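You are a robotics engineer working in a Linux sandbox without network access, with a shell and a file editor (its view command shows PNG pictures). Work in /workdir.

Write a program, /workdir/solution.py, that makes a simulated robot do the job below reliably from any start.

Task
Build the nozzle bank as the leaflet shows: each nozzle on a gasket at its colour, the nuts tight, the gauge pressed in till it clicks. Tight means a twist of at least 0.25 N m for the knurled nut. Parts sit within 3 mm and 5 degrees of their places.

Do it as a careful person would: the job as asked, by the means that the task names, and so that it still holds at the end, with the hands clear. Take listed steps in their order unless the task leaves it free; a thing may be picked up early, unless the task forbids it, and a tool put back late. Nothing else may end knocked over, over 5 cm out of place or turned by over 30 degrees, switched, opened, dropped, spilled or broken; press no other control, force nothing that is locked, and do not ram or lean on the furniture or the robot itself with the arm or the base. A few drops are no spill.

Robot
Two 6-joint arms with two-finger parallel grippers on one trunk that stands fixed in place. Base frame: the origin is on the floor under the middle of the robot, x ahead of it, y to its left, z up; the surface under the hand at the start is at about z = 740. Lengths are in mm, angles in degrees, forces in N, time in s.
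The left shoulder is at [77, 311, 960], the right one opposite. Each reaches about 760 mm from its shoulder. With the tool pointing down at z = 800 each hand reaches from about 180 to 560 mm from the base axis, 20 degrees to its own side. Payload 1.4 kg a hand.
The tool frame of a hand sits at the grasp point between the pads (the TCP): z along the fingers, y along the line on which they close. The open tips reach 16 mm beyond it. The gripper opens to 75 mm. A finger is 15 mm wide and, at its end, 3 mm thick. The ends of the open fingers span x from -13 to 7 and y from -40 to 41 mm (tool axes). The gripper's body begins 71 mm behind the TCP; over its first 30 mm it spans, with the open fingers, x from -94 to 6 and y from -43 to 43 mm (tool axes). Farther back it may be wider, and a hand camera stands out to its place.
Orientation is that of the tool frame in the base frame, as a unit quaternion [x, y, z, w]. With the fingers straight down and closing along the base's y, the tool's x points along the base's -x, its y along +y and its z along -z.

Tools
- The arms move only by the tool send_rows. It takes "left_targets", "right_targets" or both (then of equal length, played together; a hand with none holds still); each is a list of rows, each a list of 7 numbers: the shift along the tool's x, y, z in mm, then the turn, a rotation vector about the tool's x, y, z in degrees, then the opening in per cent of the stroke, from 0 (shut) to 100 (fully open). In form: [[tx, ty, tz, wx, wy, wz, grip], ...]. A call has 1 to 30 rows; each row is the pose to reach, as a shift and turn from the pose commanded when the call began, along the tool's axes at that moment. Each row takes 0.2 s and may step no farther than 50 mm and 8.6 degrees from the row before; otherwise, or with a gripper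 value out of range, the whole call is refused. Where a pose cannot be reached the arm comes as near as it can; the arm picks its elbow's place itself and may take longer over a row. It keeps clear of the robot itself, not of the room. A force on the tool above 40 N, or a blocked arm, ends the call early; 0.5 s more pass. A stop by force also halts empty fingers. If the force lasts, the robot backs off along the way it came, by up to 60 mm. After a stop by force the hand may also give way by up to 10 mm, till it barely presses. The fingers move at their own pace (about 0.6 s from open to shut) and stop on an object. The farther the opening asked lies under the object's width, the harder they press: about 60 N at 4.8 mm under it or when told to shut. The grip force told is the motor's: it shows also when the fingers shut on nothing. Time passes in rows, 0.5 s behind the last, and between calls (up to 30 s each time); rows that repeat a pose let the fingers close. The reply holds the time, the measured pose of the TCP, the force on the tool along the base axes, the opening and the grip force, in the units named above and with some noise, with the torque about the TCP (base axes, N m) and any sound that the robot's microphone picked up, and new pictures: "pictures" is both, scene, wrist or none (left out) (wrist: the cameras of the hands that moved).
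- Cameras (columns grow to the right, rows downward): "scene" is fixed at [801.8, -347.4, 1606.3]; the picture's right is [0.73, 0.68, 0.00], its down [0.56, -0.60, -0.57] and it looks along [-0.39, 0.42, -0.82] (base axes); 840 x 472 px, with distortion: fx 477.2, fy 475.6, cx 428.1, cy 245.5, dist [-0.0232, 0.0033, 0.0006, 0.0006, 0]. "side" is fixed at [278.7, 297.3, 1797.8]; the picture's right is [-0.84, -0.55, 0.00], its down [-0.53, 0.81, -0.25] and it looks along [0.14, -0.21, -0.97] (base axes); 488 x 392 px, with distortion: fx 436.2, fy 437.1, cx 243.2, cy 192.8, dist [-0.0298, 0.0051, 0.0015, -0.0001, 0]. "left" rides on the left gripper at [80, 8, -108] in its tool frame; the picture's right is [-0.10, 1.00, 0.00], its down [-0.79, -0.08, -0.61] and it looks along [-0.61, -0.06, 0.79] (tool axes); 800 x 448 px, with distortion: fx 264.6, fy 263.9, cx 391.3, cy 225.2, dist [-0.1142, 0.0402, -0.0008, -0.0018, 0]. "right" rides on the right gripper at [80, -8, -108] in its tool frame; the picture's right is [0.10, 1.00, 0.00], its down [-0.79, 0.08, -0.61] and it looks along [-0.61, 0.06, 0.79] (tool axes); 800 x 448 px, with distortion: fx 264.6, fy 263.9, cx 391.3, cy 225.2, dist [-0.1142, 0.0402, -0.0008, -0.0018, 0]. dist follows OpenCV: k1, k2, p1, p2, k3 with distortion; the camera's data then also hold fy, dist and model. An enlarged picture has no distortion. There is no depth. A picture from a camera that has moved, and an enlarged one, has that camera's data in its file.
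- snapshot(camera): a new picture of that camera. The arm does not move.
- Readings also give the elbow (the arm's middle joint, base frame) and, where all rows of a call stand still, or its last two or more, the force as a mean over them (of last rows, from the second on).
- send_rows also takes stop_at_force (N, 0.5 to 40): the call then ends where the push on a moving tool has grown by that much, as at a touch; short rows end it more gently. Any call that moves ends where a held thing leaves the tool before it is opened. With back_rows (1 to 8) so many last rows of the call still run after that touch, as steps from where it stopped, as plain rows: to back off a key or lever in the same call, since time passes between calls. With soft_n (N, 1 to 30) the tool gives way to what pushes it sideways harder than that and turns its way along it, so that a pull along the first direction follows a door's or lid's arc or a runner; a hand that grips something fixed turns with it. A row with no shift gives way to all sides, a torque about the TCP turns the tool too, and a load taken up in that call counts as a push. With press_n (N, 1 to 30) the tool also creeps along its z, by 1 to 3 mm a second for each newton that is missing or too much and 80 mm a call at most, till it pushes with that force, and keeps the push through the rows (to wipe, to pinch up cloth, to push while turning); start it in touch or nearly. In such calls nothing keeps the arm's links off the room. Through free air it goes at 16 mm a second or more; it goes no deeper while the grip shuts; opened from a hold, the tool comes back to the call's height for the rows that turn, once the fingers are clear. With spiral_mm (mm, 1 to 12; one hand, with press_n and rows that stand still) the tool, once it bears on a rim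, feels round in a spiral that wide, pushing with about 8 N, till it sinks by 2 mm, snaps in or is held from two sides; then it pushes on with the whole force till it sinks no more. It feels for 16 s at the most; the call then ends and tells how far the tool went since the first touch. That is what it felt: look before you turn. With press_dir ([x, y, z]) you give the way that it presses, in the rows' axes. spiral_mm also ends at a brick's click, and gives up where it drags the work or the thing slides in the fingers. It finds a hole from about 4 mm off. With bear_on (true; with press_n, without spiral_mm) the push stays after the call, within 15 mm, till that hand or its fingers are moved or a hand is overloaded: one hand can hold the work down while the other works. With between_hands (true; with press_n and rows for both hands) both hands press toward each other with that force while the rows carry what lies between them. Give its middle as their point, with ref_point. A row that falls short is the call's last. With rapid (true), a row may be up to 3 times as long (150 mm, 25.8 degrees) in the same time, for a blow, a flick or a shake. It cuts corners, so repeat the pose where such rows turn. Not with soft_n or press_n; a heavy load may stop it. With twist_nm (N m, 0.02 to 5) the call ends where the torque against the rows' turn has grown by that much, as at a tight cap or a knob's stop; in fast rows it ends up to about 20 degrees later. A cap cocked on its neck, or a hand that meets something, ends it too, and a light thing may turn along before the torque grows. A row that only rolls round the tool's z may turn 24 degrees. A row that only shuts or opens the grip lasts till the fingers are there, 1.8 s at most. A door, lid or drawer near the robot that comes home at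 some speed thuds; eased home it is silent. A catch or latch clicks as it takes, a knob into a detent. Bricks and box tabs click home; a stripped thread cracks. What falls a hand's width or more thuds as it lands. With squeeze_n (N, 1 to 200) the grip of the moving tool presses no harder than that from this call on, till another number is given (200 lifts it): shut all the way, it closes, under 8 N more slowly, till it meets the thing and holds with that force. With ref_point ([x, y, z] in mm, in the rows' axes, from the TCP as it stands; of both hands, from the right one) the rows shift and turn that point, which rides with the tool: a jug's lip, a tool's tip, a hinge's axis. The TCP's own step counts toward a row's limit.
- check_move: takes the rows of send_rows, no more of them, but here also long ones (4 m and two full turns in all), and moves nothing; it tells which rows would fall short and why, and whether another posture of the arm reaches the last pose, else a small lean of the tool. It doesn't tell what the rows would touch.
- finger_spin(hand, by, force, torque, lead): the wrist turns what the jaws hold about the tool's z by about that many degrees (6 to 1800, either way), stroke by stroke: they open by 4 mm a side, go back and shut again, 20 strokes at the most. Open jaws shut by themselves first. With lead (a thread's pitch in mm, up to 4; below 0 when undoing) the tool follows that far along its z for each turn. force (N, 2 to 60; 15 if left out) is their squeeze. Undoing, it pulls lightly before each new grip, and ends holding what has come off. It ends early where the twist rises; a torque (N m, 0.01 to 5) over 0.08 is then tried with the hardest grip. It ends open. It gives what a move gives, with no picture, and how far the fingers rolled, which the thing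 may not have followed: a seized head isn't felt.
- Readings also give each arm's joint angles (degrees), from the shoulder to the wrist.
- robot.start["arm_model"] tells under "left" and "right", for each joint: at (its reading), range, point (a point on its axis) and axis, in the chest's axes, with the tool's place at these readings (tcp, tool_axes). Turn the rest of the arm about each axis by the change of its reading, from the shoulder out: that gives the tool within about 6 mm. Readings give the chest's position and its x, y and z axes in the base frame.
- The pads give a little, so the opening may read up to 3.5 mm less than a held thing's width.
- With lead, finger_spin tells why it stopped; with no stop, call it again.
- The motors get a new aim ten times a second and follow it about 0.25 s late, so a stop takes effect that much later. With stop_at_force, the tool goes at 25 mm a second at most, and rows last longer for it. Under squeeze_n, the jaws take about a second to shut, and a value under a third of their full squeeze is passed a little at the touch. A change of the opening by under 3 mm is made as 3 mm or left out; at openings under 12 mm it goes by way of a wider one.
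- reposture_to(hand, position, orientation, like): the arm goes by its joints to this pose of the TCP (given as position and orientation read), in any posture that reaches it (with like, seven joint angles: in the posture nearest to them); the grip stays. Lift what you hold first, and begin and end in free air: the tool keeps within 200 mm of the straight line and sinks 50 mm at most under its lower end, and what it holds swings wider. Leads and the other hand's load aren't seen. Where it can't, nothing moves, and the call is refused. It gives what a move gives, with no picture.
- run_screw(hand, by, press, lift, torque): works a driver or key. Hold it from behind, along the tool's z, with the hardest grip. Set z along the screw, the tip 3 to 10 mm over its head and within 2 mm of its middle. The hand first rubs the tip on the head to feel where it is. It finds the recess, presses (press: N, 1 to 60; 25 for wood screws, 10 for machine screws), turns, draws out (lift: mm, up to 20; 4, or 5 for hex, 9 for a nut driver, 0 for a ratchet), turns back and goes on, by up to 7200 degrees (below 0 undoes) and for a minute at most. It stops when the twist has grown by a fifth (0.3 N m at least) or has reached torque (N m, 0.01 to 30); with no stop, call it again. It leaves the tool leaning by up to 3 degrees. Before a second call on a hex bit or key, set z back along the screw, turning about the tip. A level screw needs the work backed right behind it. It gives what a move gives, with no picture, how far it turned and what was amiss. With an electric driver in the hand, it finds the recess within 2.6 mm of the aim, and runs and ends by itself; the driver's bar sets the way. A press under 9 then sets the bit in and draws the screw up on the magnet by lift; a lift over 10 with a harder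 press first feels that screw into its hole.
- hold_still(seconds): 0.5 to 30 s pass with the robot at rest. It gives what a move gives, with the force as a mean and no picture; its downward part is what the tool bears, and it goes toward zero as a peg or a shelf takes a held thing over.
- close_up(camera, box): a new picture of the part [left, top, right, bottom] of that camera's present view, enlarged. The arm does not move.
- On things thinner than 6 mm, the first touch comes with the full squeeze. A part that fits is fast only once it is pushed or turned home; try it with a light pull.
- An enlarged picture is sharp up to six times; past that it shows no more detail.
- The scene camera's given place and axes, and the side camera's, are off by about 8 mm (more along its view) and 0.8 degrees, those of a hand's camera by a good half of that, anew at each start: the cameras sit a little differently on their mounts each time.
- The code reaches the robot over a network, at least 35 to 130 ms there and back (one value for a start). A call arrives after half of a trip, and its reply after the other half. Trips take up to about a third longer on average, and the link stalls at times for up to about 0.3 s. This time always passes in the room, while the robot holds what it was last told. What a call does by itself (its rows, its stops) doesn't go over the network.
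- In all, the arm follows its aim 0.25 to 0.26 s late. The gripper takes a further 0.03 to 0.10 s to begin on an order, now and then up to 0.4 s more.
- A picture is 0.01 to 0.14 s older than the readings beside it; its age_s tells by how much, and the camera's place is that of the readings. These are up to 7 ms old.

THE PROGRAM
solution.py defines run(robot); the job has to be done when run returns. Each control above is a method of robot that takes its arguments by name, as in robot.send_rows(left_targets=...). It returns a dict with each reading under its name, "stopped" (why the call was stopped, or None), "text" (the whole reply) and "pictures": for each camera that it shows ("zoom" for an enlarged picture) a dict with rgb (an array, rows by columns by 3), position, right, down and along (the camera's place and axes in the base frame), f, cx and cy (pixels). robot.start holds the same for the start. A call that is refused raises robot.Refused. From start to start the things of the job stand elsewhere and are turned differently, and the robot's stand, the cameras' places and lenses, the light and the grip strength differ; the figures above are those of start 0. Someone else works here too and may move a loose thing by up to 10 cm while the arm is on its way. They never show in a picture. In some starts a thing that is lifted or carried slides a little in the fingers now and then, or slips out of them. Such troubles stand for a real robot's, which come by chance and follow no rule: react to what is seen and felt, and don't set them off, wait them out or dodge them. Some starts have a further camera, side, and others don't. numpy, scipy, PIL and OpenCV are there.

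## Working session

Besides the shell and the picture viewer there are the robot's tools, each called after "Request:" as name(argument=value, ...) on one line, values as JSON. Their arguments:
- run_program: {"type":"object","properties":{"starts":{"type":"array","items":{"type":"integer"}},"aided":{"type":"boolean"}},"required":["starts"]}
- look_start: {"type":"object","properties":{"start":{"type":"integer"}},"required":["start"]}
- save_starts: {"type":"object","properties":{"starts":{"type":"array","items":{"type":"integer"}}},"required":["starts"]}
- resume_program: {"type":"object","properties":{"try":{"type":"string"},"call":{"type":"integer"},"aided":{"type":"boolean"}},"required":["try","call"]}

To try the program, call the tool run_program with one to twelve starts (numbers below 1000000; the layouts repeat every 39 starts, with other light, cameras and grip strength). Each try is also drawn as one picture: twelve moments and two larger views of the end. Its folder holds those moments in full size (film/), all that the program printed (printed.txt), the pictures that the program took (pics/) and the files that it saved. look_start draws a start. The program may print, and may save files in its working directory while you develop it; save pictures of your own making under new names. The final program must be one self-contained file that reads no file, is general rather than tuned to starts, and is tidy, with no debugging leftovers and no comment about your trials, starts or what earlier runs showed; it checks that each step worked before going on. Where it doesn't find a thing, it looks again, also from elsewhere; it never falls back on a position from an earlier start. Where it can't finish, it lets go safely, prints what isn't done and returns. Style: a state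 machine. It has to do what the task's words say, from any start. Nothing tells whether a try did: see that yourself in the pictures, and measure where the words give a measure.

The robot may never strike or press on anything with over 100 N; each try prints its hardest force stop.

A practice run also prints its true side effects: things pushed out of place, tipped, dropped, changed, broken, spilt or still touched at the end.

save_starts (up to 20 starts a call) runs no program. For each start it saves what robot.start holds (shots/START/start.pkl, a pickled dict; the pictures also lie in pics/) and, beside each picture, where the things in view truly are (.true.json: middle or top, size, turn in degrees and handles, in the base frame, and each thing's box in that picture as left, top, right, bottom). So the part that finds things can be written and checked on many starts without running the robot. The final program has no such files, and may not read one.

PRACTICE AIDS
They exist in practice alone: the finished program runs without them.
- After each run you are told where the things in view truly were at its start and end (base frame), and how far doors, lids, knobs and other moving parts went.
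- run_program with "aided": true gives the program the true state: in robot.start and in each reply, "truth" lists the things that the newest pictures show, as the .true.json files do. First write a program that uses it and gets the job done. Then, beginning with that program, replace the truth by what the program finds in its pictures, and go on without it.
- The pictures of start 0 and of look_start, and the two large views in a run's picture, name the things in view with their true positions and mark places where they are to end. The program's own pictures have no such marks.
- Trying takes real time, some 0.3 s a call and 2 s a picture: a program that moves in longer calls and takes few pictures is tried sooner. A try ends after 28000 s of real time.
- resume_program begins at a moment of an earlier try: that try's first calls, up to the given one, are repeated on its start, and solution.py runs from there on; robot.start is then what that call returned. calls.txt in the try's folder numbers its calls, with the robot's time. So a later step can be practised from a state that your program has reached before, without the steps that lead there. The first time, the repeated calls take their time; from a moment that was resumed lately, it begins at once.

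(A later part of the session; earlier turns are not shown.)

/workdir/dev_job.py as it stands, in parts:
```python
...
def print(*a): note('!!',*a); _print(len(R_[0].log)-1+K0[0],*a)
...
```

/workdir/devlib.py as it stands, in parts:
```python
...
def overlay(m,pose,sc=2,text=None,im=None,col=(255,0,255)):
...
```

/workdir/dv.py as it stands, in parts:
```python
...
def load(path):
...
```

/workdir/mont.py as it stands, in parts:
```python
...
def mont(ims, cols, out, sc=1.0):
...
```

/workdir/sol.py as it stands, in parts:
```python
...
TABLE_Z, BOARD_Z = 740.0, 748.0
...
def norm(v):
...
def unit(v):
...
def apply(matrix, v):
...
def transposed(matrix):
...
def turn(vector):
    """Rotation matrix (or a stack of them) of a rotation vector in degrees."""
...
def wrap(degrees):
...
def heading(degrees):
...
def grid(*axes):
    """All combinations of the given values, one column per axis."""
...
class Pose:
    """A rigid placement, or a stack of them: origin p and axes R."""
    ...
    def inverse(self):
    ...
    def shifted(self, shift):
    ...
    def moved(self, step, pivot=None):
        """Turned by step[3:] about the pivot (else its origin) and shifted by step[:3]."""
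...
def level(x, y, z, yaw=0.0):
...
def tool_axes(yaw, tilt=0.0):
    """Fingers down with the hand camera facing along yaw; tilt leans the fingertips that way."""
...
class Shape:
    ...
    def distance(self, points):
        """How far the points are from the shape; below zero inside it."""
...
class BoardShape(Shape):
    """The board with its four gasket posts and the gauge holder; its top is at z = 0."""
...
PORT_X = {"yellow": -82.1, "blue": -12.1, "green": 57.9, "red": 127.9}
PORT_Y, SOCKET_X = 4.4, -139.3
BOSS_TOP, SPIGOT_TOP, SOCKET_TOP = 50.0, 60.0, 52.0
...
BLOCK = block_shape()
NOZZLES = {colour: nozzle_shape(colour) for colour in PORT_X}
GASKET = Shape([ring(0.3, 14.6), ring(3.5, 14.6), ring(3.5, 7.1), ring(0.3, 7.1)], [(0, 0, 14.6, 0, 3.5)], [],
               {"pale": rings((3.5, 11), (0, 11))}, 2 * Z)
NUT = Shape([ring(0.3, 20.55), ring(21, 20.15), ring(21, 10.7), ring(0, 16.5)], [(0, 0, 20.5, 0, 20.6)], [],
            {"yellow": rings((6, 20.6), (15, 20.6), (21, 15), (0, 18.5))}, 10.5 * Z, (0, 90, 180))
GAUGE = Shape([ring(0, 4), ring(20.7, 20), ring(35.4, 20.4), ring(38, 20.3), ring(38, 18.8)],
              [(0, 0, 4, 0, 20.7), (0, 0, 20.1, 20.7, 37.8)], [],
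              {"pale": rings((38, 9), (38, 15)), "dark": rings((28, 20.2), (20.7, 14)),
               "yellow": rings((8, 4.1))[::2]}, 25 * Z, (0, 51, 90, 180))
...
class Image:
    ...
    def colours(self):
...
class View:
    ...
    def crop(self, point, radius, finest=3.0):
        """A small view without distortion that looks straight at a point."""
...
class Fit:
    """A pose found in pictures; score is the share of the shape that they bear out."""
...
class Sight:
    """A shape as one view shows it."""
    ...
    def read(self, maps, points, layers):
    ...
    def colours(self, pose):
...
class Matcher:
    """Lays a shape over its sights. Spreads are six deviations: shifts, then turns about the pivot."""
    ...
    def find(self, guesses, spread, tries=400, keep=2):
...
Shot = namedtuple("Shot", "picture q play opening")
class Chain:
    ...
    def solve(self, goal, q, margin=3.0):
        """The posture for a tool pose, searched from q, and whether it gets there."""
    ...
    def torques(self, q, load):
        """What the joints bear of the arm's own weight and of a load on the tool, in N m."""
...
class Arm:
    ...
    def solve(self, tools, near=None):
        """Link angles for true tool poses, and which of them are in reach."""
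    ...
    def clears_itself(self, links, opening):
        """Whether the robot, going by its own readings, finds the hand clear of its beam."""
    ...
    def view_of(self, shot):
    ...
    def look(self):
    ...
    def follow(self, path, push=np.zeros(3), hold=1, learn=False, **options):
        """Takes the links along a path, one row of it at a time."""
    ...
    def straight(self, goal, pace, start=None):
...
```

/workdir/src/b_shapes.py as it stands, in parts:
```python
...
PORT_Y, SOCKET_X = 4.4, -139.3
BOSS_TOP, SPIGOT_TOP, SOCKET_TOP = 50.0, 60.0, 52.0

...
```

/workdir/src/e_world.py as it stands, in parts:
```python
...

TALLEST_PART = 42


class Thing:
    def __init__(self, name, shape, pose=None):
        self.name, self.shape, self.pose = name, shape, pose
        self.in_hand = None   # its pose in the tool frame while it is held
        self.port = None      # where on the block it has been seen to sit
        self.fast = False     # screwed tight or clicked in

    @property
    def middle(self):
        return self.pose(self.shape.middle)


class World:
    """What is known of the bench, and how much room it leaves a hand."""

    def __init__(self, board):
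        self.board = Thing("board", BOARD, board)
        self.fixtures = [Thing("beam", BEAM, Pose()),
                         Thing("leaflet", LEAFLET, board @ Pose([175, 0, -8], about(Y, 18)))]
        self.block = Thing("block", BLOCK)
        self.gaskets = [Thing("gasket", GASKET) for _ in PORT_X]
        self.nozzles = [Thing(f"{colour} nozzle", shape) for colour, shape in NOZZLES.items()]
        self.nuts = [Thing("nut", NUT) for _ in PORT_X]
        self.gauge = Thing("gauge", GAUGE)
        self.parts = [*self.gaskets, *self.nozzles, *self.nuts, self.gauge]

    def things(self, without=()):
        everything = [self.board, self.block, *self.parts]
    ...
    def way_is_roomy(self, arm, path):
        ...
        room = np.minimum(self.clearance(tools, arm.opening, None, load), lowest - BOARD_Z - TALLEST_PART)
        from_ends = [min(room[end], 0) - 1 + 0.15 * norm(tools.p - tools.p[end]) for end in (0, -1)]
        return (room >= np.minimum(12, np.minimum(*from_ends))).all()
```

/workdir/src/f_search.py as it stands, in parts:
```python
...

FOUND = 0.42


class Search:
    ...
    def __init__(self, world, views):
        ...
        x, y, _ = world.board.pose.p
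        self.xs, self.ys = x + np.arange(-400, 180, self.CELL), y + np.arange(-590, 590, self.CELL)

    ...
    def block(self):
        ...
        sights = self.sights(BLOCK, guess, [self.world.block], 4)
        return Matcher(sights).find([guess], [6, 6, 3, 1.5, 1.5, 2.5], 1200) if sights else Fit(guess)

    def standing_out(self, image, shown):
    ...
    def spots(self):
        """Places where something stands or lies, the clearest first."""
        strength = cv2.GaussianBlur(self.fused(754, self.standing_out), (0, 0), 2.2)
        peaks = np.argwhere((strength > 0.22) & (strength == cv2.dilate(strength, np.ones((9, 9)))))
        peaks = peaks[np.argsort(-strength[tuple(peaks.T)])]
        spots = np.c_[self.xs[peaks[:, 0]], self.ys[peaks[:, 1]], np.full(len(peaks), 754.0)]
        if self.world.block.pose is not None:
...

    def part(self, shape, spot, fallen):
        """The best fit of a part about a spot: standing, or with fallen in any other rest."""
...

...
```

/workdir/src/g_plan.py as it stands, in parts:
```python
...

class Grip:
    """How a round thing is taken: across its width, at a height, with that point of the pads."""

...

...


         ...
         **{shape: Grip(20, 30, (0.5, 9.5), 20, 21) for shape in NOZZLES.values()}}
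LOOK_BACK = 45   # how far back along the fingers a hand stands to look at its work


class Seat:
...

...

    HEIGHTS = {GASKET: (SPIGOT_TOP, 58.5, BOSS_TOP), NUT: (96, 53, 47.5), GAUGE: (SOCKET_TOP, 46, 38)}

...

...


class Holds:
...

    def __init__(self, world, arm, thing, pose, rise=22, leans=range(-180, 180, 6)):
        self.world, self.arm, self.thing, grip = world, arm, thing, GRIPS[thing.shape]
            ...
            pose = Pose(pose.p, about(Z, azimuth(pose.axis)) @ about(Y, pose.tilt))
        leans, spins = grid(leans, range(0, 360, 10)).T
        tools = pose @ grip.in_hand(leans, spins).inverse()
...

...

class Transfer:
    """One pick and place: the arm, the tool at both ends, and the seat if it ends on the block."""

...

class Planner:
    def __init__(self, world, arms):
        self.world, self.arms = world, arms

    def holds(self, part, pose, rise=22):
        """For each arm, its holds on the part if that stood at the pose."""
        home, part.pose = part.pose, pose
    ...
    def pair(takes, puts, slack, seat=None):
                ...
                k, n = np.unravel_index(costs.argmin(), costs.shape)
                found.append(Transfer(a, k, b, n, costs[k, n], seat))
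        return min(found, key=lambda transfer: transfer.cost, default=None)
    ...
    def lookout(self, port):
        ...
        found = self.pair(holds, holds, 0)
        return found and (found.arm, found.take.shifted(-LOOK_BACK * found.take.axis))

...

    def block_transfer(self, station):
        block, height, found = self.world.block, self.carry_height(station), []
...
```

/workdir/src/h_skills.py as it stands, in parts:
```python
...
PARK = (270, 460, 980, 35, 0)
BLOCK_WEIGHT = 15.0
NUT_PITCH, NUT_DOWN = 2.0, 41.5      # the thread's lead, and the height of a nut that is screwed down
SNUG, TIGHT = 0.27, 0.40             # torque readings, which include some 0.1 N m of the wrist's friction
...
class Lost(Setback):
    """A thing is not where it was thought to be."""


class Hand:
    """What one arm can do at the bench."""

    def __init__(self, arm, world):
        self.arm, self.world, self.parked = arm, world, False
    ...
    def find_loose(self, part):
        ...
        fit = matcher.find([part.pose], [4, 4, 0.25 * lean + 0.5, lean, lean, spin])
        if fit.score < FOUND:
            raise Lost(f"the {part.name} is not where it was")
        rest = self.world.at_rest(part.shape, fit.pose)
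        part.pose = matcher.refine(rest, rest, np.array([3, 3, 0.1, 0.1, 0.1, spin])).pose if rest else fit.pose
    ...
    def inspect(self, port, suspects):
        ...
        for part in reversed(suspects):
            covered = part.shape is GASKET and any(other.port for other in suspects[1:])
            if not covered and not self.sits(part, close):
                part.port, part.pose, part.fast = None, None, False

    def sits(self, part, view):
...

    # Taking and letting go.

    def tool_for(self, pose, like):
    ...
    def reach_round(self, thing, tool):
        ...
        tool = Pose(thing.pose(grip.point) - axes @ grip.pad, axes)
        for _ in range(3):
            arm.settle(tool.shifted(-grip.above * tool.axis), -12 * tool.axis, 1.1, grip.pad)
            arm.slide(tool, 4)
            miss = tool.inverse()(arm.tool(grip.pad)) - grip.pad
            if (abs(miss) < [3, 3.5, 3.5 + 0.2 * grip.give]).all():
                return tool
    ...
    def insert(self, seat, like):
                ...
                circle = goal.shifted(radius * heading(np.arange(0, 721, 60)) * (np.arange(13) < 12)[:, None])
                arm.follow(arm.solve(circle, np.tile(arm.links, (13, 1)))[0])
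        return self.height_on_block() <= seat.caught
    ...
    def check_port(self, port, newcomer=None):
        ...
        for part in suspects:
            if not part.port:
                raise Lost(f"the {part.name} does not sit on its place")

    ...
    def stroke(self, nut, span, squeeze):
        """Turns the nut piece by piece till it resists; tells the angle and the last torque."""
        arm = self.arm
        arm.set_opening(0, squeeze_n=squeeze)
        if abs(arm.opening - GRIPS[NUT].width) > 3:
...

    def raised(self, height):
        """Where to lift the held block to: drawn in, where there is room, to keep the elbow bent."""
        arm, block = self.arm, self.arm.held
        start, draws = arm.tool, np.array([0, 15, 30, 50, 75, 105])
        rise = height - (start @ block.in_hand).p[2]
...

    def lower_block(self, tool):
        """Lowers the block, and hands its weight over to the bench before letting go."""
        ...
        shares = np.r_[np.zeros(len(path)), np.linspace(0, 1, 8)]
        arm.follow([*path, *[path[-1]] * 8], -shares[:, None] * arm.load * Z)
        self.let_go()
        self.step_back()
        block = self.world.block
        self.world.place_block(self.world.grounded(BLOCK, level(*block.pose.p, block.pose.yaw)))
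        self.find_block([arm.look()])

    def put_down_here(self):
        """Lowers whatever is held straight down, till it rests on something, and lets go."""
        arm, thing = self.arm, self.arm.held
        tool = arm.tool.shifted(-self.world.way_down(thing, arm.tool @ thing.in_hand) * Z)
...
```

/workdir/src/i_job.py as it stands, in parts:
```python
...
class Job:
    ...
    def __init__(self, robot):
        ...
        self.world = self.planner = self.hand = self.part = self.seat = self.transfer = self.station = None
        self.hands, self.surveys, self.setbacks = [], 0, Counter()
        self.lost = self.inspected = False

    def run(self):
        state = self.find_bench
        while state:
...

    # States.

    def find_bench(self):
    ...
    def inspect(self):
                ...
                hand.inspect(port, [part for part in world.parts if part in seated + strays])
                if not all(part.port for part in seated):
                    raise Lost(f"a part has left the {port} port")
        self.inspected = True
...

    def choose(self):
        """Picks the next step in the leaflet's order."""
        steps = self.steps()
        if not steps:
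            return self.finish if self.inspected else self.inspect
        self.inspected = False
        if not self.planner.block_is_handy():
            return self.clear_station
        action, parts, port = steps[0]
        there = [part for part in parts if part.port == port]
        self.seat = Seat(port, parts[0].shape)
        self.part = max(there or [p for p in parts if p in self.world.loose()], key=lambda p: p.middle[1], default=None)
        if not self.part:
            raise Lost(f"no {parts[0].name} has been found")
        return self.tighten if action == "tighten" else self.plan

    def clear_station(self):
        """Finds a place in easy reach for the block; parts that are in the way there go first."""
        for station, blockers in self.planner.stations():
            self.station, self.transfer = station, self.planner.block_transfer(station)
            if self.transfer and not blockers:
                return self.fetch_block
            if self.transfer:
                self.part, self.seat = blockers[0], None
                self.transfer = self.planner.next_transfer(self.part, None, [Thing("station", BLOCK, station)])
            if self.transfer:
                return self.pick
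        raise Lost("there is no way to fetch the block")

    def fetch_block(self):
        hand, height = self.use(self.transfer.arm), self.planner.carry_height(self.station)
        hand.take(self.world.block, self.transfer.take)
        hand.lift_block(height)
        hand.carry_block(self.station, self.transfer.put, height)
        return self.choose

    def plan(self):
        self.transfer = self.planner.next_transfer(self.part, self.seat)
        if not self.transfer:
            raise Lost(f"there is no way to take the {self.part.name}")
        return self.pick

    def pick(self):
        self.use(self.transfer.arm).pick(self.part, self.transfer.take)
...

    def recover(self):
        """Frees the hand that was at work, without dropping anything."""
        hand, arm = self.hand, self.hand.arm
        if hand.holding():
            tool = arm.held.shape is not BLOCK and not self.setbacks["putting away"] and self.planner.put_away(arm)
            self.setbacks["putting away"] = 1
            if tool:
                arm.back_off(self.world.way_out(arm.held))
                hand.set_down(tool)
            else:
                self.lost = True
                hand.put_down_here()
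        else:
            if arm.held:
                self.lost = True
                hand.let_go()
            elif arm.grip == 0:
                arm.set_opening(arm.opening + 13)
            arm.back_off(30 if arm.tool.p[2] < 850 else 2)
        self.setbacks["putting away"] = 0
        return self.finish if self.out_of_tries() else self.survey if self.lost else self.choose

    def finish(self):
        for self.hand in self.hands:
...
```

View /workdir/v/a.png

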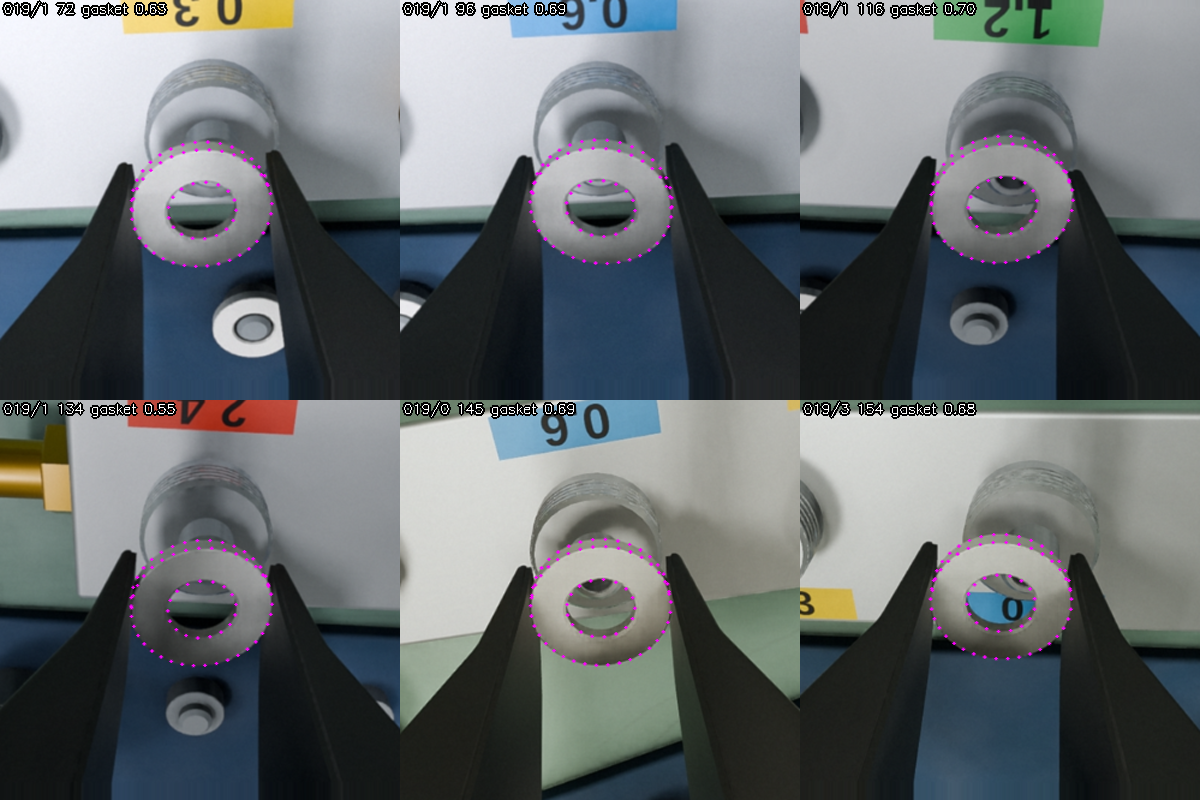

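```bash
cd /workdir; rm -rf src_bak2; cp -r src src_bak2; python3 - <<'E'
import re
def sub(f,a,b,n=1):
    s=open('src/'+f).read(); assert s.count(a)>=1,(f,a); 
    if n==1: assert s.count(a)==1,(f,a,s.count(a))
    open('src/'+f,'w').write(s.replace(a,b))
# --- grips move to the world section, and belong to things
g=open('src/g_plan.py').read()
i,j=g.index('class Grip:'),g.index('LOOK_BACK = 45')
g=g[:i]+g[j:]; open('src/g_plan.py','w').write(g)
sub('e_world.py','''TALLEST_PART = 42


class Thing:
    def __init__(self, name, shape, pose=None):
        self.name, self.shape, self.pose = name, shape, pose
''','''TALLEST_PART = 42


class Grip:
    """How a round thing is taken: across its width, at a point of its own and a point of the pads."""

    def __init__(self, width, point, pad, squeeze, above, give=0, leans=range(-180, 180, 6)):
        self.width, self.squeeze, self.opening = width, squeeze, width + 13
        self.point, self.pad = np.array(point, float), np.array([pad[0], 0, pad[1]])
        self.above = above   # how far back the fingertips are clear of its top
        self.give = give     # how much sooner they may meet what it lies on
        self.leans = leans   # tilts of the tool against its axis at which the pads meet nothing else of it

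    def in_hand(self, lean, spin=0.0):
        """The thing in the tool frame, with the tool so tilted and turned against it."""
        return Pose(self.pad, transposed(tool_axes(spin, lean))) @ Pose(-self.point)


BOSS_GRIPS = {port: Grip(32.5, (x, PORT_Y, 43.5), (1, 10.5), 200, 15, 0, range(0, 47, 4)) for port, x in PORT_X.items()}
GRIPS = {GASKET: Grip(29, 2 * Z, (1.5, 11), 22, 9, 6.5), NUT: Grip(40.6, 15.5 * Z, (0.5, 9.5), 25, 16),
         GAUGE: Grip(41, 29.5 * Z, (0.5, 9.5), 200, 18), BLOCK: BOSS_GRIPS["blue"],
         **{shape: Grip(20, 30 * Z, (0.5, 9.5), 20, 21, 0, range(-120, 91, 6)) for shape in NOZZLES.values()}}


class Thing:
    def __init__(self, name, shape, pose=None):
        self.name, self.shape, self.pose, self.grip = name, shape, pose, GRIPS.get(shape)
''')
sub('e_world.py','''        from_ends = [min(room[end], 0) - 1 + 0.15 * norm(tools.p - tools.p[end]) for end in (0, -1)]
        return (room >= np.minimum(12, np.minimum(*from_ends))).all()''','''        from_ends = [min(room[end], 0) - 1 + 0.5 * norm((tools.p - tools.p[end])[:, :2]) for end in (0, -1)]
        return (room >= np.minimum(18, np.minimum(*from_ends))).all()''')
for f in ('g_plan.py','h_skills.py'):
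    s=open('src/'+f).read()
    s=re.sub(r'GRIPS\[(thing|part|held|self\.thing)\.shape\]',r'\1.grip',s); open('src/'+f,'w').write(s)
sub('g_plan.py','''    def __init__(self, world, arm, thing, pose, rise=22, leans=range(-180, 180, 6)):''','''    def __init__(self, world, arm, thing, pose, rise=22, leans=None):''')
sub('g_plan.py','grid(leans, range(0, 360, 10)).T','grid(leans or grip.leans, range(0, 360, 10)).T')
sub('g_plan.py','GASKET: (SPIGOT_TOP, 58.5, BOSS_TOP)','GASKET: (SPIGOT_TOP, 55.5, BOSS_TOP)')
sub('g_plan.py','''        return found and (found.arm, found.take.shifted(-LOOK_BACK * found.take.axis))''','''        return found and (found.arm, found.take.shifted(15 * Z - LOOK_BACK * found.take.axis))''')
sub('g_plan.py','''        self.world, self.arms = world, arms

''','''        self.world, self.arms = world, arms
        self.shoulder_limit = 20.0   # N m that a shoulder is asked to bear

''')
sub('g_plan.py','''LOOK_BACK = 45   # how far back along the fingers a hand stands to look at its work
''','''LOOK_BACK = 45   # how far back along the fingers a hand stands to look at its work
BLOCK_WEIGHT = 15.0
''')
sub('h_skills.py','BLOCK_WEIGHT = 15.0\n','')
g=open('src/g_plan.py').read()
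g=g[:g.index('    def block_transfer(self, station):')]+'''    def block_holds(self, arm, pose, port="blue"):
        """Holds on the block by a boss. Those that close along the block cost less."""
        block = self.world.block
        block.grip = BOSS_GRIPS[port]
        holds = Holds(self.world, arm, block, pose, 4)
        holds.costs += (45 - holds.links[:, 2]).clip(0) / 12 + 2.5 * np.cos(np.radians(holds.spins)) ** 2
        return holds

    def block_transfer(self, station):
        """The best way to carry the block to a station, if it is near enough to be lifted."""
        block, height, found = self.world.block, self.carry_height(station), []
        move = station @ block.pose.inverse()
        for arm in self.arms:
            holds = self.block_holds(arm, block.pose)
            spare = self.shoulder_limit - arm.chain.torques(holds.links, BLOCK_WEIGHT)[:, 1]
            holds.costs += 2 * (1 - spare).clip(0)
            holds.keep((spare > 0) & (holds.leans < 38))
            holds.demand(lambda tools: tools.shifted((height - block.pose.p[2]) * Z))
            holds.demand(lambda tools: (move @ tools).shifted((height - TABLE_Z) * Z))
            holds.demand(lambda tools: (move @ tools).shifted(-15 * X))
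            if len(holds):
                k = holds.costs.argmin()
                found.append(Transfer(arm, holds.tools[k], move @ holds.tools[k], holds.costs[k]))
        return min(found, key=lambda transfer: transfer.cost, default=None)

    def slideways(self):
        """Places on the board that the block can be slid to, nearer to an arm, with the parts in the way."""
        world, start = self.world, self.world.block.pose
        askew = wrap(2 * (world.board.pose.yaw + 90 - start.yaw)) / 2
        steps = grid(np.arange(-150, 1, 10), np.arange(-180, 181, 20), [0], [0], [0], askew * np.array([0, 0.5, 1]))
        ways = start.moved(steps[:, None] * np.linspace(0.2, 1, 5)[:, None]).inverse()

        def gaps(point):
            return BLOCK.distance(apply(ways.R, point) + ways.p).min(1)

        ends = start.moved(steps)
        reach = np.min([norm((ends.p - arm.base)[:, :2]) for arm in self.arms], 0)
        costs = (reach - 500).clip(0) / 10 + norm(steps[:, :2]) / 60 + abs(steps[:, 5]) / 20
        costs[reach > min(norm((start.p - arm.base)[:2]) for arm in self.arms) - 12] = np.inf
        for stand in world.board.pose([*BoardShape.POSTS, BoardShape.HOLDER]):
            costs[gaps(stand) < min(30, BLOCK.distance(start.inverse()(stand)))] = np.inf
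        costs[world.ground(ends.p, -45) != world.ground(start.p)] = np.inf
        parts = world.loose()
        blocked = np.array([gaps(part.middle) < part.shape.reach + 8 for part in parts]).T
        costs += 3 * blocked.sum(1)
        return [(ends[k], [part for part, hit in zip(parts, blocked[k]) if hit])
                for k in np.argsort(costs)[:12] if np.isfinite(costs[k])]

    def block_slide(self, end):
        """The best way to slide the block to a place, by any of its bosses."""
        block, found = self.world.block, []
        move = end @ block.pose.inverse()
        for arm, port in product(self.arms, PORT_X):
            holds = self.block_holds(arm, block.pose, port)
            holds.demand(lambda tools: move @ tools)
            if len(holds):
                k = holds.costs.argmin()
                cost = holds.costs[k] + abs(PORT_X[port]) / 60
                found.append(Transfer(arm, holds.tools[k], move @ holds.tools[k], cost, port=port))
        return min(found, key=lambda transfer: transfer.cost, default=None)
'''
i,j=g.index('class Transfer:'),g.index('class Planner:')
g=g[:i]+'''# One move of a thing: the arm, and the tool at both ends. A part may end on a seat; the block is held at a port.
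Transfer = namedtuple("Transfer", "arm take put cost seat port", defaults=(None, "blue"))


'''+g[j:]
g=g.replace("found.append(Transfer(a, k, b, n, costs[k, n], seat))","found.append(Transfer(a.arm, a.tools[k], b.tools[n], costs[k, n], seat))")
open('src/g_plan.py','w').write(g)

# --- skills
sub('h_skills.py','''        for _ in range(3):
            arm.settle(tool.shifted(-grip.above * tool.axis), -12 * tool.axis, 1.1, grip.pad)
            arm.slide(tool, 4)
            miss = tool.inverse()(arm.tool(grip.pad)) - grip.pad
            if (abs(miss) < [3, 3.5, 3.5 + 0.2 * grip.give]).all():''','''        for leeway in (0, 1, 2):
            arm.settle(tool.shifted(-grip.above * tool.axis), -12 * tool.axis, 1.1, grip.pad)
            arm.slide(tool, 4)
            miss = tool.inverse()(arm.tool(grip.pad)) - grip.pad
            if (abs(miss) - leeway < [3, 3.5, 3.5]).all():''')
sub('h_skills.py','''                arm.follow(arm.solve(circle, np.tile(arm.links, (13, 1)))[0])''','''                arm.follow(arm.solve(circle, np.tile(arm.links, (13, 1)))[0], -radius * Z)''')
h=open('src/h_skills.py').read()
i,j=h.index('    def raised(self, height):'),h.index('    def lower_block(self, tool):')
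h=h[:i]+'''    def slide_block(self, tool):
        """Draws the held block over the bench, easing its weight and leaning against its friction."""
        arm, block = self.arm, self.arm.held
        tool = Pose(np.r_[tool.p[:2], arm.tool.p[2]], tool.R)
        path = arm.straight(tool, 5)
        shares = np.r_[np.linspace(0.2, 1, 5), np.ones(len(path)), np.linspace(0.8, 0, 5)]
        push = 6 * Z + 5 * unit(tool.p - arm.tool.p)
        arm.follow([*[arm.links] * 5, *path, *[path[-1]] * 5], shares[:, None] * push)
        self.check_hold()
        self.leave_block()

    def lift_block(self, height):
        """Takes up the block's weight and raises it, at first only a little, to see that it comes."""
        arm, start = self.arm, self.arm.tool
        goal, arm.load = start.shifted((height - self.world.block.pose.p[2]) * Z), BLOCK_WEIGHT
        path = np.vstack([[arm.links] * 6, arm.straight(start.shifted(28 * Z), 4)])
        arm.follow(path, (np.arange(1, len(path) + 1) / 6 - 1).clip(None, 0)[:, None] * arm.load * Z)
        if arm.tool.p[2] < start.p[2] + 4:
            raise Overload("the block is too heavy at this reach")
        arm.follow(arm.straight(goal, 4, path[-1]))
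        self.check_hold()
        self.find_in_hand(arm.look())
        arm.load += np.clip(0.2 * (goal.p - arm.tool.p)[2], 0, 4)

    def carry_block(self, station, like, height):
        arm = self.arm
        arm.slide(self.tool_for(station.shifted((height - TABLE_Z) * Z), like), 10)
        self.check_hold()
        self.find_in_hand(arm.look())
        upright = self.tool_for(station, like)
        links, reached = arm.solve(upright)
        self.lower_block(upright if reached and arm.clears_itself(links, arm.opening) else like)

'''+h[j:]
h=h.replace('''        arm.follow([*path, *[path[-1]] * 8], -shares[:, None] * arm.load * Z)
        self.let_go()
        self.step_back()
        block = self.world.block
        self.world.place_block(self.world.grounded(BLOCK, level(*block.pose.p, block.pose.yaw)))
        self.find_block([arm.look()])
''','''        arm.follow([*path, *[path[-1]] * 8], -shares[:, None] * arm.load * Z)
        self.leave_block()

    def leave_block(self):
        self.let_go()
        self.step_back()
        pose = self.world.block.pose
        self.world.place_block(self.world.grounded(BLOCK, level(*pose.p, pose.yaw)))
        self.find_block([self.arm.look()])
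''')
h=h.replace('''    """A thing is not where it was thought to be."""

''','''    """A thing is not where it was thought to be."""


class Overload(Setback):
    """The arm cannot bear its load."""

''')
h=h.replace("        arm, block = self.arm, self.arm.held\n        tool = Pose(np.r_[tool.p[:2]","        arm = self.arm\n        tool = Pose(np.r_[tool.p[:2]")
h=h.replace('''            covered = part.shape is GASKET and any(other.port for other in suspects[1:])
            if not covered and not self.sits(part, close):
                part.port, part.pose, part.fast = None, None, False
''','''            covered = part.shape is GASKET and any(other.pose is not None for other in suspects[1:])
            if not covered and not self.sits(part, close):
                part.pose, part.port, part.fast = self.find_cocked(part, [close, wide]), None, False
''')
h=h.replace('''    # Taking and letting go.
''','''    def find_cocked(self, part, views):
        """The pose of a part that hangs askew on its port, if it does."""
        block, seat = self.world.block, Seat(part.port, part.shape)
        view = views[0].crop(seat.pose(block, seat.entry)(part.shape.middle), 50)
        guesses = [seat.pose(block, height) @ Pose(R=turn(tilt * heading(towards)))
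                   for height in np.arange(seat.entry, seat.height, -12) - 3
                   for tilt, towards in [(0, 0), *product([20], range(0, 360, 60))]]
        fit = Matcher([Sight(view, part.shape, self.covers(part))]).find(guesses, [2, 2, 2.5, 7, 7, 0], 400, 4)
        off = seat.pose(block).inverse() @ fit.pose
        return fit.pose if fit.score > FOUND and norm(off.p[:2]) < 10 and off.p[2] > 1.5 else None

    # Taking and letting go.
''').replace("self.find_cocked(part, [close, wide])","self.find_cocked(part, close)").replace("def find_cocked(self, part, views)","def find_cocked(self, part, view)").replace("view = views[0].crop(seat","view = view.crop(seat")
h=h.replace('''            if not part.port:
                raise Lost(f"the {part.name} does not sit on its place")''','''            if not part.port:
                raise (Lost if part.pose is None else Setback)(f"the {part.name} does not sit on its place")''')
open('src/h_skills.py','w').write(h)

# --- job
sub('i_job.py','''        self.inspected = False
        if self.setbacks[stage] > MOST_IN_A_ROW + 3:''','''        self.inspected = False
        if isinstance(setback, Overload):
            self.planner.shoulder_limit -= 0.8
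        if self.setbacks[stage] > MOST_IN_A_ROW + 3:''')
j=open('src/i_job.py').read()
a,b=j.index('    def choose(self):'),j.index('    def pick(self):')
j=j[:a]+'''    def choose(self):
        """Picks the next step in the leaflet's order."""
        steps = self.steps()
        if not steps:
            return self.finish if self.inspected else self.inspect
        self.inspected = False
        if not self.planner.block_is_handy():
            return self.plan_block
        action, self.candidates, port = steps[0]
        self.seat = Seat(port, self.candidates[0].shape)
        if action == "tighten":
            self.part = next(nut for nut in self.candidates if nut.port == port)
            return self.tighten
        return self.plan_part

    def plan_block(self):
        """Finds how to bring the block into easy reach: carried, or at first slid nearer."""
        planner = self.planner
        for places, plan, state in ((planner.stations(), planner.block_transfer, self.fetch_block),
                                    (planner.slideways(), planner.block_slide, self.slide_block)):
            for self.station, blockers in places:
                self.transfer = plan(self.station)
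                if self.transfer and not blockers:
                    return state
                if self.transfer and self.plan_any(blockers[:1], None, [Thing("station", BLOCK, self.station)]):
                    return self.pick
        raise Lost("there is no way to fetch the block")

    def slide_block(self):
        self.take_block().slide_block(self.transfer.put)
        return self.choose

    def fetch_block(self):
        hand, height = self.take_block(), self.planner.carry_height(self.station)
        hand.lift_block(height)
        hand.carry_block(self.station, self.transfer.put, height)
        return self.choose

    def plan_part(self):
        """Finds how to bring a part to its seat. Whatever lies on that seat comes first."""
        place, loose = self.seat.pose(self.world.block).p, self.world.loose()
        on_seat = [part for part in loose if norm((part.middle - place)[:2]) < 34]
        free = [part for part in self.candidates if part in loose or part.port == self.seat.port]
        if not free:
            raise Lost(f"no {self.candidates[0].name} has been found")
        free.sort(key=lambda part: (part not in on_seat, -part.middle[1]))
        if self.plan_any([part for part in on_seat if part not in free], None) or self.plan_any(free, self.seat):
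            return self.pick
        self.world.doubts += [part.middle for part in free]
        raise Lost(f"there is no way to take the {free[0].name}")

'''+j[b:]
j=j.replace('''    # States.
''','''    def plan_any(self, parts, seat, avoid=()):
        """Plans the next move of the first of these parts that can be moved."""
        for self.part in parts:
            self.transfer = self.planner.next_transfer(self.part, seat, avoid)
            if self.transfer:
                return True
        return False

    def take_block(self):
        self.world.block.grip = BOSS_GRIPS[self.transfer.port]
        self.use(self.transfer.arm).take(self.world.block, self.transfer.take)
        return self.hand

    # States.
''')
a,b=j.index('    def recover(self):'),j.index('    def finish(self):')
j=j[:a]+'''    def recover(self):
        """Frees the hand that was at work. What it holds is put away, or failing that put down."""
        hand, arm = self.hand, self.hand.arm
        self.recoveries += 1
        if hand.holding() and self.recoveries < 4:
            tool = self.recoveries == 1 and arm.held.shape is not BLOCK and self.planner.put_away(arm)
            if tool:
                arm.back_off(self.world.way_out(arm.held))
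                hand.set_down(tool)
            else:
                self.lost |= arm.held.shape is not BLOCK
                hand.put_down_here()
        else:
            if arm.held:
                self.lost = True
                hand.let_go()
            elif arm.grip == 0:
                arm.set_opening(arm.opening + 13)
        arm.back_off(30 if arm.tool.p[2] < 850 else 2)
        self.recoveries = 0
        return self.finish if self.out_of_tries() else self.survey if self.lost else self.choose

'''+j[b:]
j=j.replace('''        self.hands, self.surveys, self.setbacks = [], 0, Counter()
''','''        self.hands, self.candidates, self.setbacks = [], [], Counter()
        self.surveys = self.recoveries = 0
''')
j=j.replace('''                if not all(part.port for part in seated):
                    raise Lost''','''                if any(part.pose is None for part in seated):
                    raise Lost''')
open('src/i_job.py','w').write(j)
sub('e_world.py','''        self.parts = [*self.gaskets, *self.nozzles, *self.nuts, self.gauge]
''','''        self.parts = [*self.gaskets, *self.nozzles, *self.nuts, self.gauge]
        self.doubts = []   # spots where a part was thought to be, but was not to be had
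''')
sub('h_skills.py','''        if fit.score < FOUND:
            raise Lost(f"the {part.name} is not where it was")''','''        if fit.score < FOUND:
            self.world.doubts.append(part.middle)
            raise Lost(f"the {part.name} is not where it was")''')
E
cat t5.py | head -60
```

```text
from devlib import *
RUNS=['011_start0','011_start3','013_start1','013_start8','013_start12','013_start13','013_start26']
def cached(run): return pickle.load(open(f'v/{run}.pkl','rb'))
```

```bash
cd /workdir; python3 - <<'E'
f=open('src/f_search.py').read()
f=f.replace("y + np.arange(-590, 590, self.CELL)","y + np.arange(-570, 570, self.CELL)")
f=f.replace('''        return Matcher(sights).find([guess], [6, 6, 3, 1.5, 1.5, 2.5], 1200) if sights else Fit(guess)
''','''        if not sights:
            return Fit(guess)
        flat, leaning = (Matcher(sights).find([guess], [6, 6, 1.5 + lean, lean, lean / 3, 2.5], 1200) for lean in (0.2, 3))
        return leaning if leaning.score > flat.score + 0.1 else flat
''')
a=f.index('    def part(self, shape, spot, fallen):')
f=f[:a]+'''    def spots_on_block(self):
        return self.world.block.pose(grid([-160, -115, -47, 23, 93, 155], [-12, 12], [42]))

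    def part(self, shape, spot, fallen):
        """The best fit of a part about a spot: standing, or with fallen in any other rest."""
        world, tilts = self.world, shape.rests[1:] if fallen else shape.rests[:1]
        guesses = [world.rest(shape, spot, tilt, towards) for tilt in tilts
                   for towards in range(0, 360 if tilt % 180 else 1, 30)]
        on_block = spot[2] > SPOT_Z
        guesses = [guess.shifted(BLOCK_TOP * Z * on_block) for guess in guesses]
        sights = self.sights(shape, guesses[0]) if guesses else []
        if not sights or not self.has_colours(sights):
            return Fit(None)
        guesses += [] if fallen or on_block else world.perches(shape, spot)
        lean = 9 if on_block or world.on_edge(shape, spot) else 1.5
        fit = Matcher(sights).find(guesses, [6, 6, 0.3 * lean + 0.7, lean, lean, 12 if fallen else 0], 300)
        middle = fit.pose(shape.middle)
        fit.score -= 0.1 * (shape is GASKET) + 0.06 * sum(norm(middle - doubt) < 15 for doubt in world.doubts)
        fit.score -= 0.02 * max(min(abs(fit.pose.tilt - rest) for rest in shape.rests) - 24, 0)
        return fit

    @staticmethod
    def has_colours(sights):
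        """Whether the close views hold enough of the shape's chief colour to be worth a fit."""
        colour = next(iter(sights[0].shape.patches))
        return max(sight.view.image.colours[colour].mean() for sight in sights) > 0.006

    def parts(self, missing):
        """Gives the missing parts the poses that fit best, each spot to one part."""
        for spots, fallen in product((self.spots(), self.spots_on_block()), (False, True)):
            shapes = {part.shape: None for part in missing if part.pose is None}
            free = [spot for spot in spots if not self.taken(spot)]
            fits = [(self.part(shape, spot, fallen), shape) for spot in free for shape in shapes]
            for fit, shape in sorted(fits, key=lambda pair: -pair[0].score):
                takers = [part for part in missing if part.pose is None and part.shape is shape]
                if fit.score > FOUND and fit.shown > 0.6 and takers and not self.taken(fit.pose(shape.middle)):
                    takers[0].pose = self.world.at_rest(shape, fit.pose) or fit.pose

    def taken(self, spot):
        return any(norm((part.middle - spot)[:2]) < 19 for part in self.world.parts if part.pose is not None)
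'''
f=f.replace("FOUND = 0.42\n","FOUND = 0.42     # the score from which a fit counts\nSPOT_Z = 754.0   # the height at which the bench is mapped\n")
f=f.replace("self.fused(754, self.standing_out)","self.fused(SPOT_Z, self.standing_out)").replace("np.full(len(peaks), 754.0)","np.full(len(peaks), SPOT_Z)")
open('src/f_search.py','w').write(f)
b=open('src/b_shapes.py').read()
b=b.replace("BOSS_TOP, SPIGOT_TOP, SOCKET_TOP = 50.0, 60.0, 52.0","BLOCK_TOP, BOSS_TOP, SPIGOT_TOP, SOCKET_TOP = 36.0, 50.0, 60.0, 52.0")
open('src/b_shapes.py','w').write(b)
E
cat >> st.py <<'E'
def rundir(run): return glob.glob(f'runs/{run}*')[0]
def views(job,L,a,b):
    out=[]
    for d in L[a:b+1]:
        if 'left_position' not in d: continue
        for arm in job.arms:
            arm.take(d)
            if arm.name in d['pictures']: arm.shot=Shot(d['pictures'][arm.name],arm.q,arm.play,arm.opening); out.append(arm.view_of(arm.shot))
    return out
E
cat > t18.py <<'E'
from st import *
import sys
run=sys.argv[1]; L=load(rundir(run)+'/log.pkl')
for a,k in zip(*[map(int,sys.argv[2:])]*2*1) if 0 else [tuple(map(int,x.split(':'))) for x in sys.argv[2:]]:
    j=state(run,k); w=j.world; V=views(j,L,a,a+38)[:18]; S=Search(w,V); t0=time.time()
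    f=S.block(); print(run,a,len(V),'block',round(f.score,2),f.pose.p,round(f.pose.tilt,1)); w.place_block(f.pose)
    loose=[p for p in w.parts if not p.port]
    for p in loose: p.pose=None
    log=[]; part=S.part
    def P(shape,spot,fallen):
        r=part(shape,spot,fallen)
        if r.pose is not None: log.append((r.score,shape,r))
        return r
    S.part=P; S.parts(loose)
    for p in loose: print('  ',p.name,None if p.pose is None else (p.middle.round(),round(p.pose.tilt),[round(s,2) for s,sh,r in log if sh is p.shape and norm(r.pose(sh.middle)-p.middle)<6][:3]))
    others=sorted([(round(s,2),[n.name for n in w.parts if n.shape is sh][0],r.pose.p.round().tolist(),round(r.pose.tilt)) for s,sh,r in log if not S.taken(r.pose(sh.middle))],reverse=True)[:4]
    print('   others',others,round(time.time()-t0),'s',flush=True)
E
(python3 t18.py 019_start3 165:210 > v/o1.txt 2>&1; python3 t18.py 019_start1 260:297 426:474 >> v/o1.txt 2>&1) & python3 t18.py 019_start0 156:197 436:480 ; wait; cat v/o1.txt
```

```text
019_start0 156 18 block 0.65 [299.3  -40.71 740.34] 0.0
   gasket (array([451.,  -7., 759.]), 0, [np.float64(0.66)])
   gasket (array([451., -70., 759.]), 0, [np.float64(0.64)])
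   gasket None
   yellow nozzle (array([506., 254., 769.]), 0, [np.float64(0.69)])
   blue nozzle (array([348., 410., 761.]), 0, [np.float64(0.61)])
   green nozzle (array([292., 177., 761.]), 0, [np.float64(0.66)])
   red nozzle (array([512., 384., 769.]), 0, [np.float64(0.71)])
   nut (array([ 416., -201.,  758.]), 22, [np.float64(0.75)])
   nut (array([ 600., -279.,  758.]), 0, [np.float64(0.72)])
   nut (array([ 427., -286.,  758.]), 0, [np.float64(0.71)])
   nut (array([ 524., -207.,  758.]), 0, [np.float64(0.63)])
   gauge (array([ 355., -164.,  765.]), 0, [np.float64(0.5)])
   others [(np.float64(0.39), 'gasket', [700.0, 334.0, 751.0], 21), (np.float64(0.24), 'gauge', [751.0, 227.0, 741.0], 1), (np.float64(0.23), 'yellow nozzle', [758.0, 216.0, 740.0], 1), (np.float64(0.23), 'gauge', [714.0, 288.0, 742.0], 6)] 26 s
019_start0 436 18 block 0.65 [299.16 -40.34 740.14] 0.0
   gasket (array([452., -70., 759.]), 0, [np.float64(0.64)])
   gasket None
   yellow nozzle (array([506., 254., 769.]), 0, [np.float64(0.67)])
   blue nozzle (array([348., 411., 761.]), 0, [np.float64(0.67)])
   green nozzle (array([291., 178., 761.]), 0, [np.float64(0.7)])
   red nozzle (array([512., 384., 769.]), 0, [np.float64(0.72)])
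   nut (array([ 416., -201.,  758.]), 22, [np.float64(0.72)])
   nut (array([ 427., -286.,  758.]), 0, [np.float64(0.72)])
   nut (array([ 600., -279.,  758.]), 0, [np.float64(0.67)])
   nut (array([ 524., -206.,  758.]), 0, [np.float64(0.63)])
   gauge (array([ 355., -163.,  765.]), 0, [np.float64(0.51)])
   others [(np.float64(0.4), 'gasket', [702.0, 335.0, 750.0], 21), (np.float64(0.31), 'gauge', [722.0, 282.0, 744.0], 16), (np.float64(0.27), 'gauge', [748.0, 216.0, 741.0], 1), (np.float64(0.27), 'gasket', [701.0, 290.0, 751.0], 33)] 27 s
019_start3 165 18 block 0.65 [287.84  96.45 740.7 ] 0.0
   gasket (array([387., -57., 759.]), 0, [np.float64(0.63)])
   gasket None
   yellow nozzle (array([446., 294., 769.]), 0, [np.float64(0.62)])
   blue nozzle (array([248., 311., 761.]), 0, [np.float64(0.69)])
   green nozzle (array([372., 276., 769.]), 0, [np.float64(0.6)])
   red nozzle (array([412., 419., 769.]), 0, [np.float64(0.52)])
   nut (array([ 340., -188.,  755.]), 12, [np.float64(0.79)])
   nut (array([ 168., -194.,  750.]), 0, [np.float64(0.77)])
   nut (array([ 476., -286.,  758.]), 0, [np.float64(0.75)])
   nut (array([ 459., -194.,  758.]), 0, [np.float64(0.68)])
   gauge (array([ 286., -122.,  765.]), 0, [np.float64(0.62)])
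   others [(np.float64(0.38), 'gasket', [644.0, 368.0, 745.0], 24), (np.float64(0.28), 'gasket', [642.0, 310.0, 749.0], 27), (np.float64(0.24), 'gauge', [660.0, 177.0, 744.0], 9), (np.float64(0.2), 'gasket', [700.0, -172.0, 742.0], 1)] 31 s
019_start1 260 18 block 0.61 [300.62 -32.5  740.53] 0.1
   green nozzle (array([334., 203., 752.]), 97, [np.float64(0.57)])
   red nozzle (array([441., 353., 752.]), 97, [np.float64(0.59)])
   nut (array([ 551., -371.,  758.]), 0, [np.float64(0.71)])
   nut (array([ 478., -273.,  758.]), 0, [np.float64(0.66)])
   nut (array([ 433., -415.,  756.]), 14, [np.float64(0.64)])
   nut (array([ 354., -281.,  757.]), 18, [np.float64(0.63)])
   gauge (array([ 397., -222.,  779.]), 0, [np.float64(0.49)])
   others [(np.float64(0.37), 'gauge', [696.0, 105.0, 739.0], 4), (np.float64(0.31), 'gauge', [659.0, 77.0, 748.0], 13), (np.float64(0.21), 'gauge', [654.0, 187.0, 748.0], 7), (np.float64(0.2), 'gauge', [683.0, 153.0, 746.0], 32)] 27 s
019_start1 426 18 block 0.51 [304.4  -31.41 740.66] 0.2
   gasket None
   yellow nozzle None
   green nozzle (array([333., 203., 752.]), 97, [np.float64(0.6)])
   red nozzle (array([441., 353., 752.]), 97, [np.float64(0.59)])
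   nut (array([ 551., -371.,  758.]), 0, [np.float64(0.71)])
   nut (array([ 478., -273.,  758.]), 0, [np.float64(0.67)])
   nut (array([ 354., -281.,  756.]), 18, [np.float64(0.62)])
   nut (array([ 433., -415.,  756.]), 14, [np.float64(0.6)])
   gauge (array([ 397., -223.,  779.]), 0, [np.float64(0.5)])
   others [(np.float64(0.36), 'gauge', [698.0, 103.0, 738.0], 5), (np.float64(0.29), 'gasket', [681.0, 161.0, 747.0], 19), (np.float64(0.28), 'yellow nozzle', [291.0, 73.0, 796.0], 101), (np.float64(0.27), 'yellow nozzle', [316.0, -7.0, 786.0], 89)] 43 s
```

```bash
cd /workdir; cat > t19.py <<'E'
from st import *
run='019_start0'; L=load(rundir(run)+'/log.pkl')
j=state(run,480); w=j.world; V=views(j,L,436,474)[:18]; S=Search(w,V); w.place_block(S.block().pose)
for p in w.parts:
    if not p.port: p.pose=None
g=Pose([281+2,1-10,776.3]); print(w.block.pose.inverse()(g.p))
ss=S.sights(GASKET,g,count=6); f=Matcher(ss[:3]).find([g],[6,6,2,5,5,0],600); print(f.score,f.shown,f.pose.p,f.pose.tilt)
mont([overlay(s,f.pose,400/s.view.image.size[0]) for s in ss],3,'v/a.png')
for sp in S.spots_on_block():
    r=S.part(GASKET,sp,False); print(w.block.pose.inverse()(sp),round(r.score,2),round(r.shown,2),None if r.pose is None else w.block.pose.inverse()(r.pose.p))
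E
python3 t19.py
```

```text
[-25.41 -24.45  36.16]
0.7053509074297742 1.0 [281.14 -10.21 776.37] 0.6696568217436393
[-160.  -12.   42.] -0.01 0.43 [-146.16  -16.2    32.98]
[-160.   12.   42.] 0.1 0.33 [-148.16   12.51   30.96]
[-115.  -12.   42.] -0.05 0.83 [-113.92  -12.81   37.72]
[-115.   12.   42.] 0.01 0.36 [-119.63   17.76   34.01]
[-47. -12.  42.] 0.02 0.9 [-48.26 -16.68  38.58]
[-47.  12.  42.] 0.01 0.95 [-53.42  17.05  35.06]
[ 23. -12.  42.] 0.0 0.9 [ 22.37 -16.66  35.83]
[23. 12. 42.] -0.02 1.0 [17.49 15.36 36.54]
[ 93. -12.  42.] 0.02 0.74 [ 91.12 -16.18  32.42]
[93. 12. 42.] -0.05 0.64 [99.23 16.16 34.54]
[155. -12.  42.] 0.09 0.47 [147.59 -12.83  33.16]
[155.  12.  42.] -0.1 0.0 [128.95   4.92  31.52]
```

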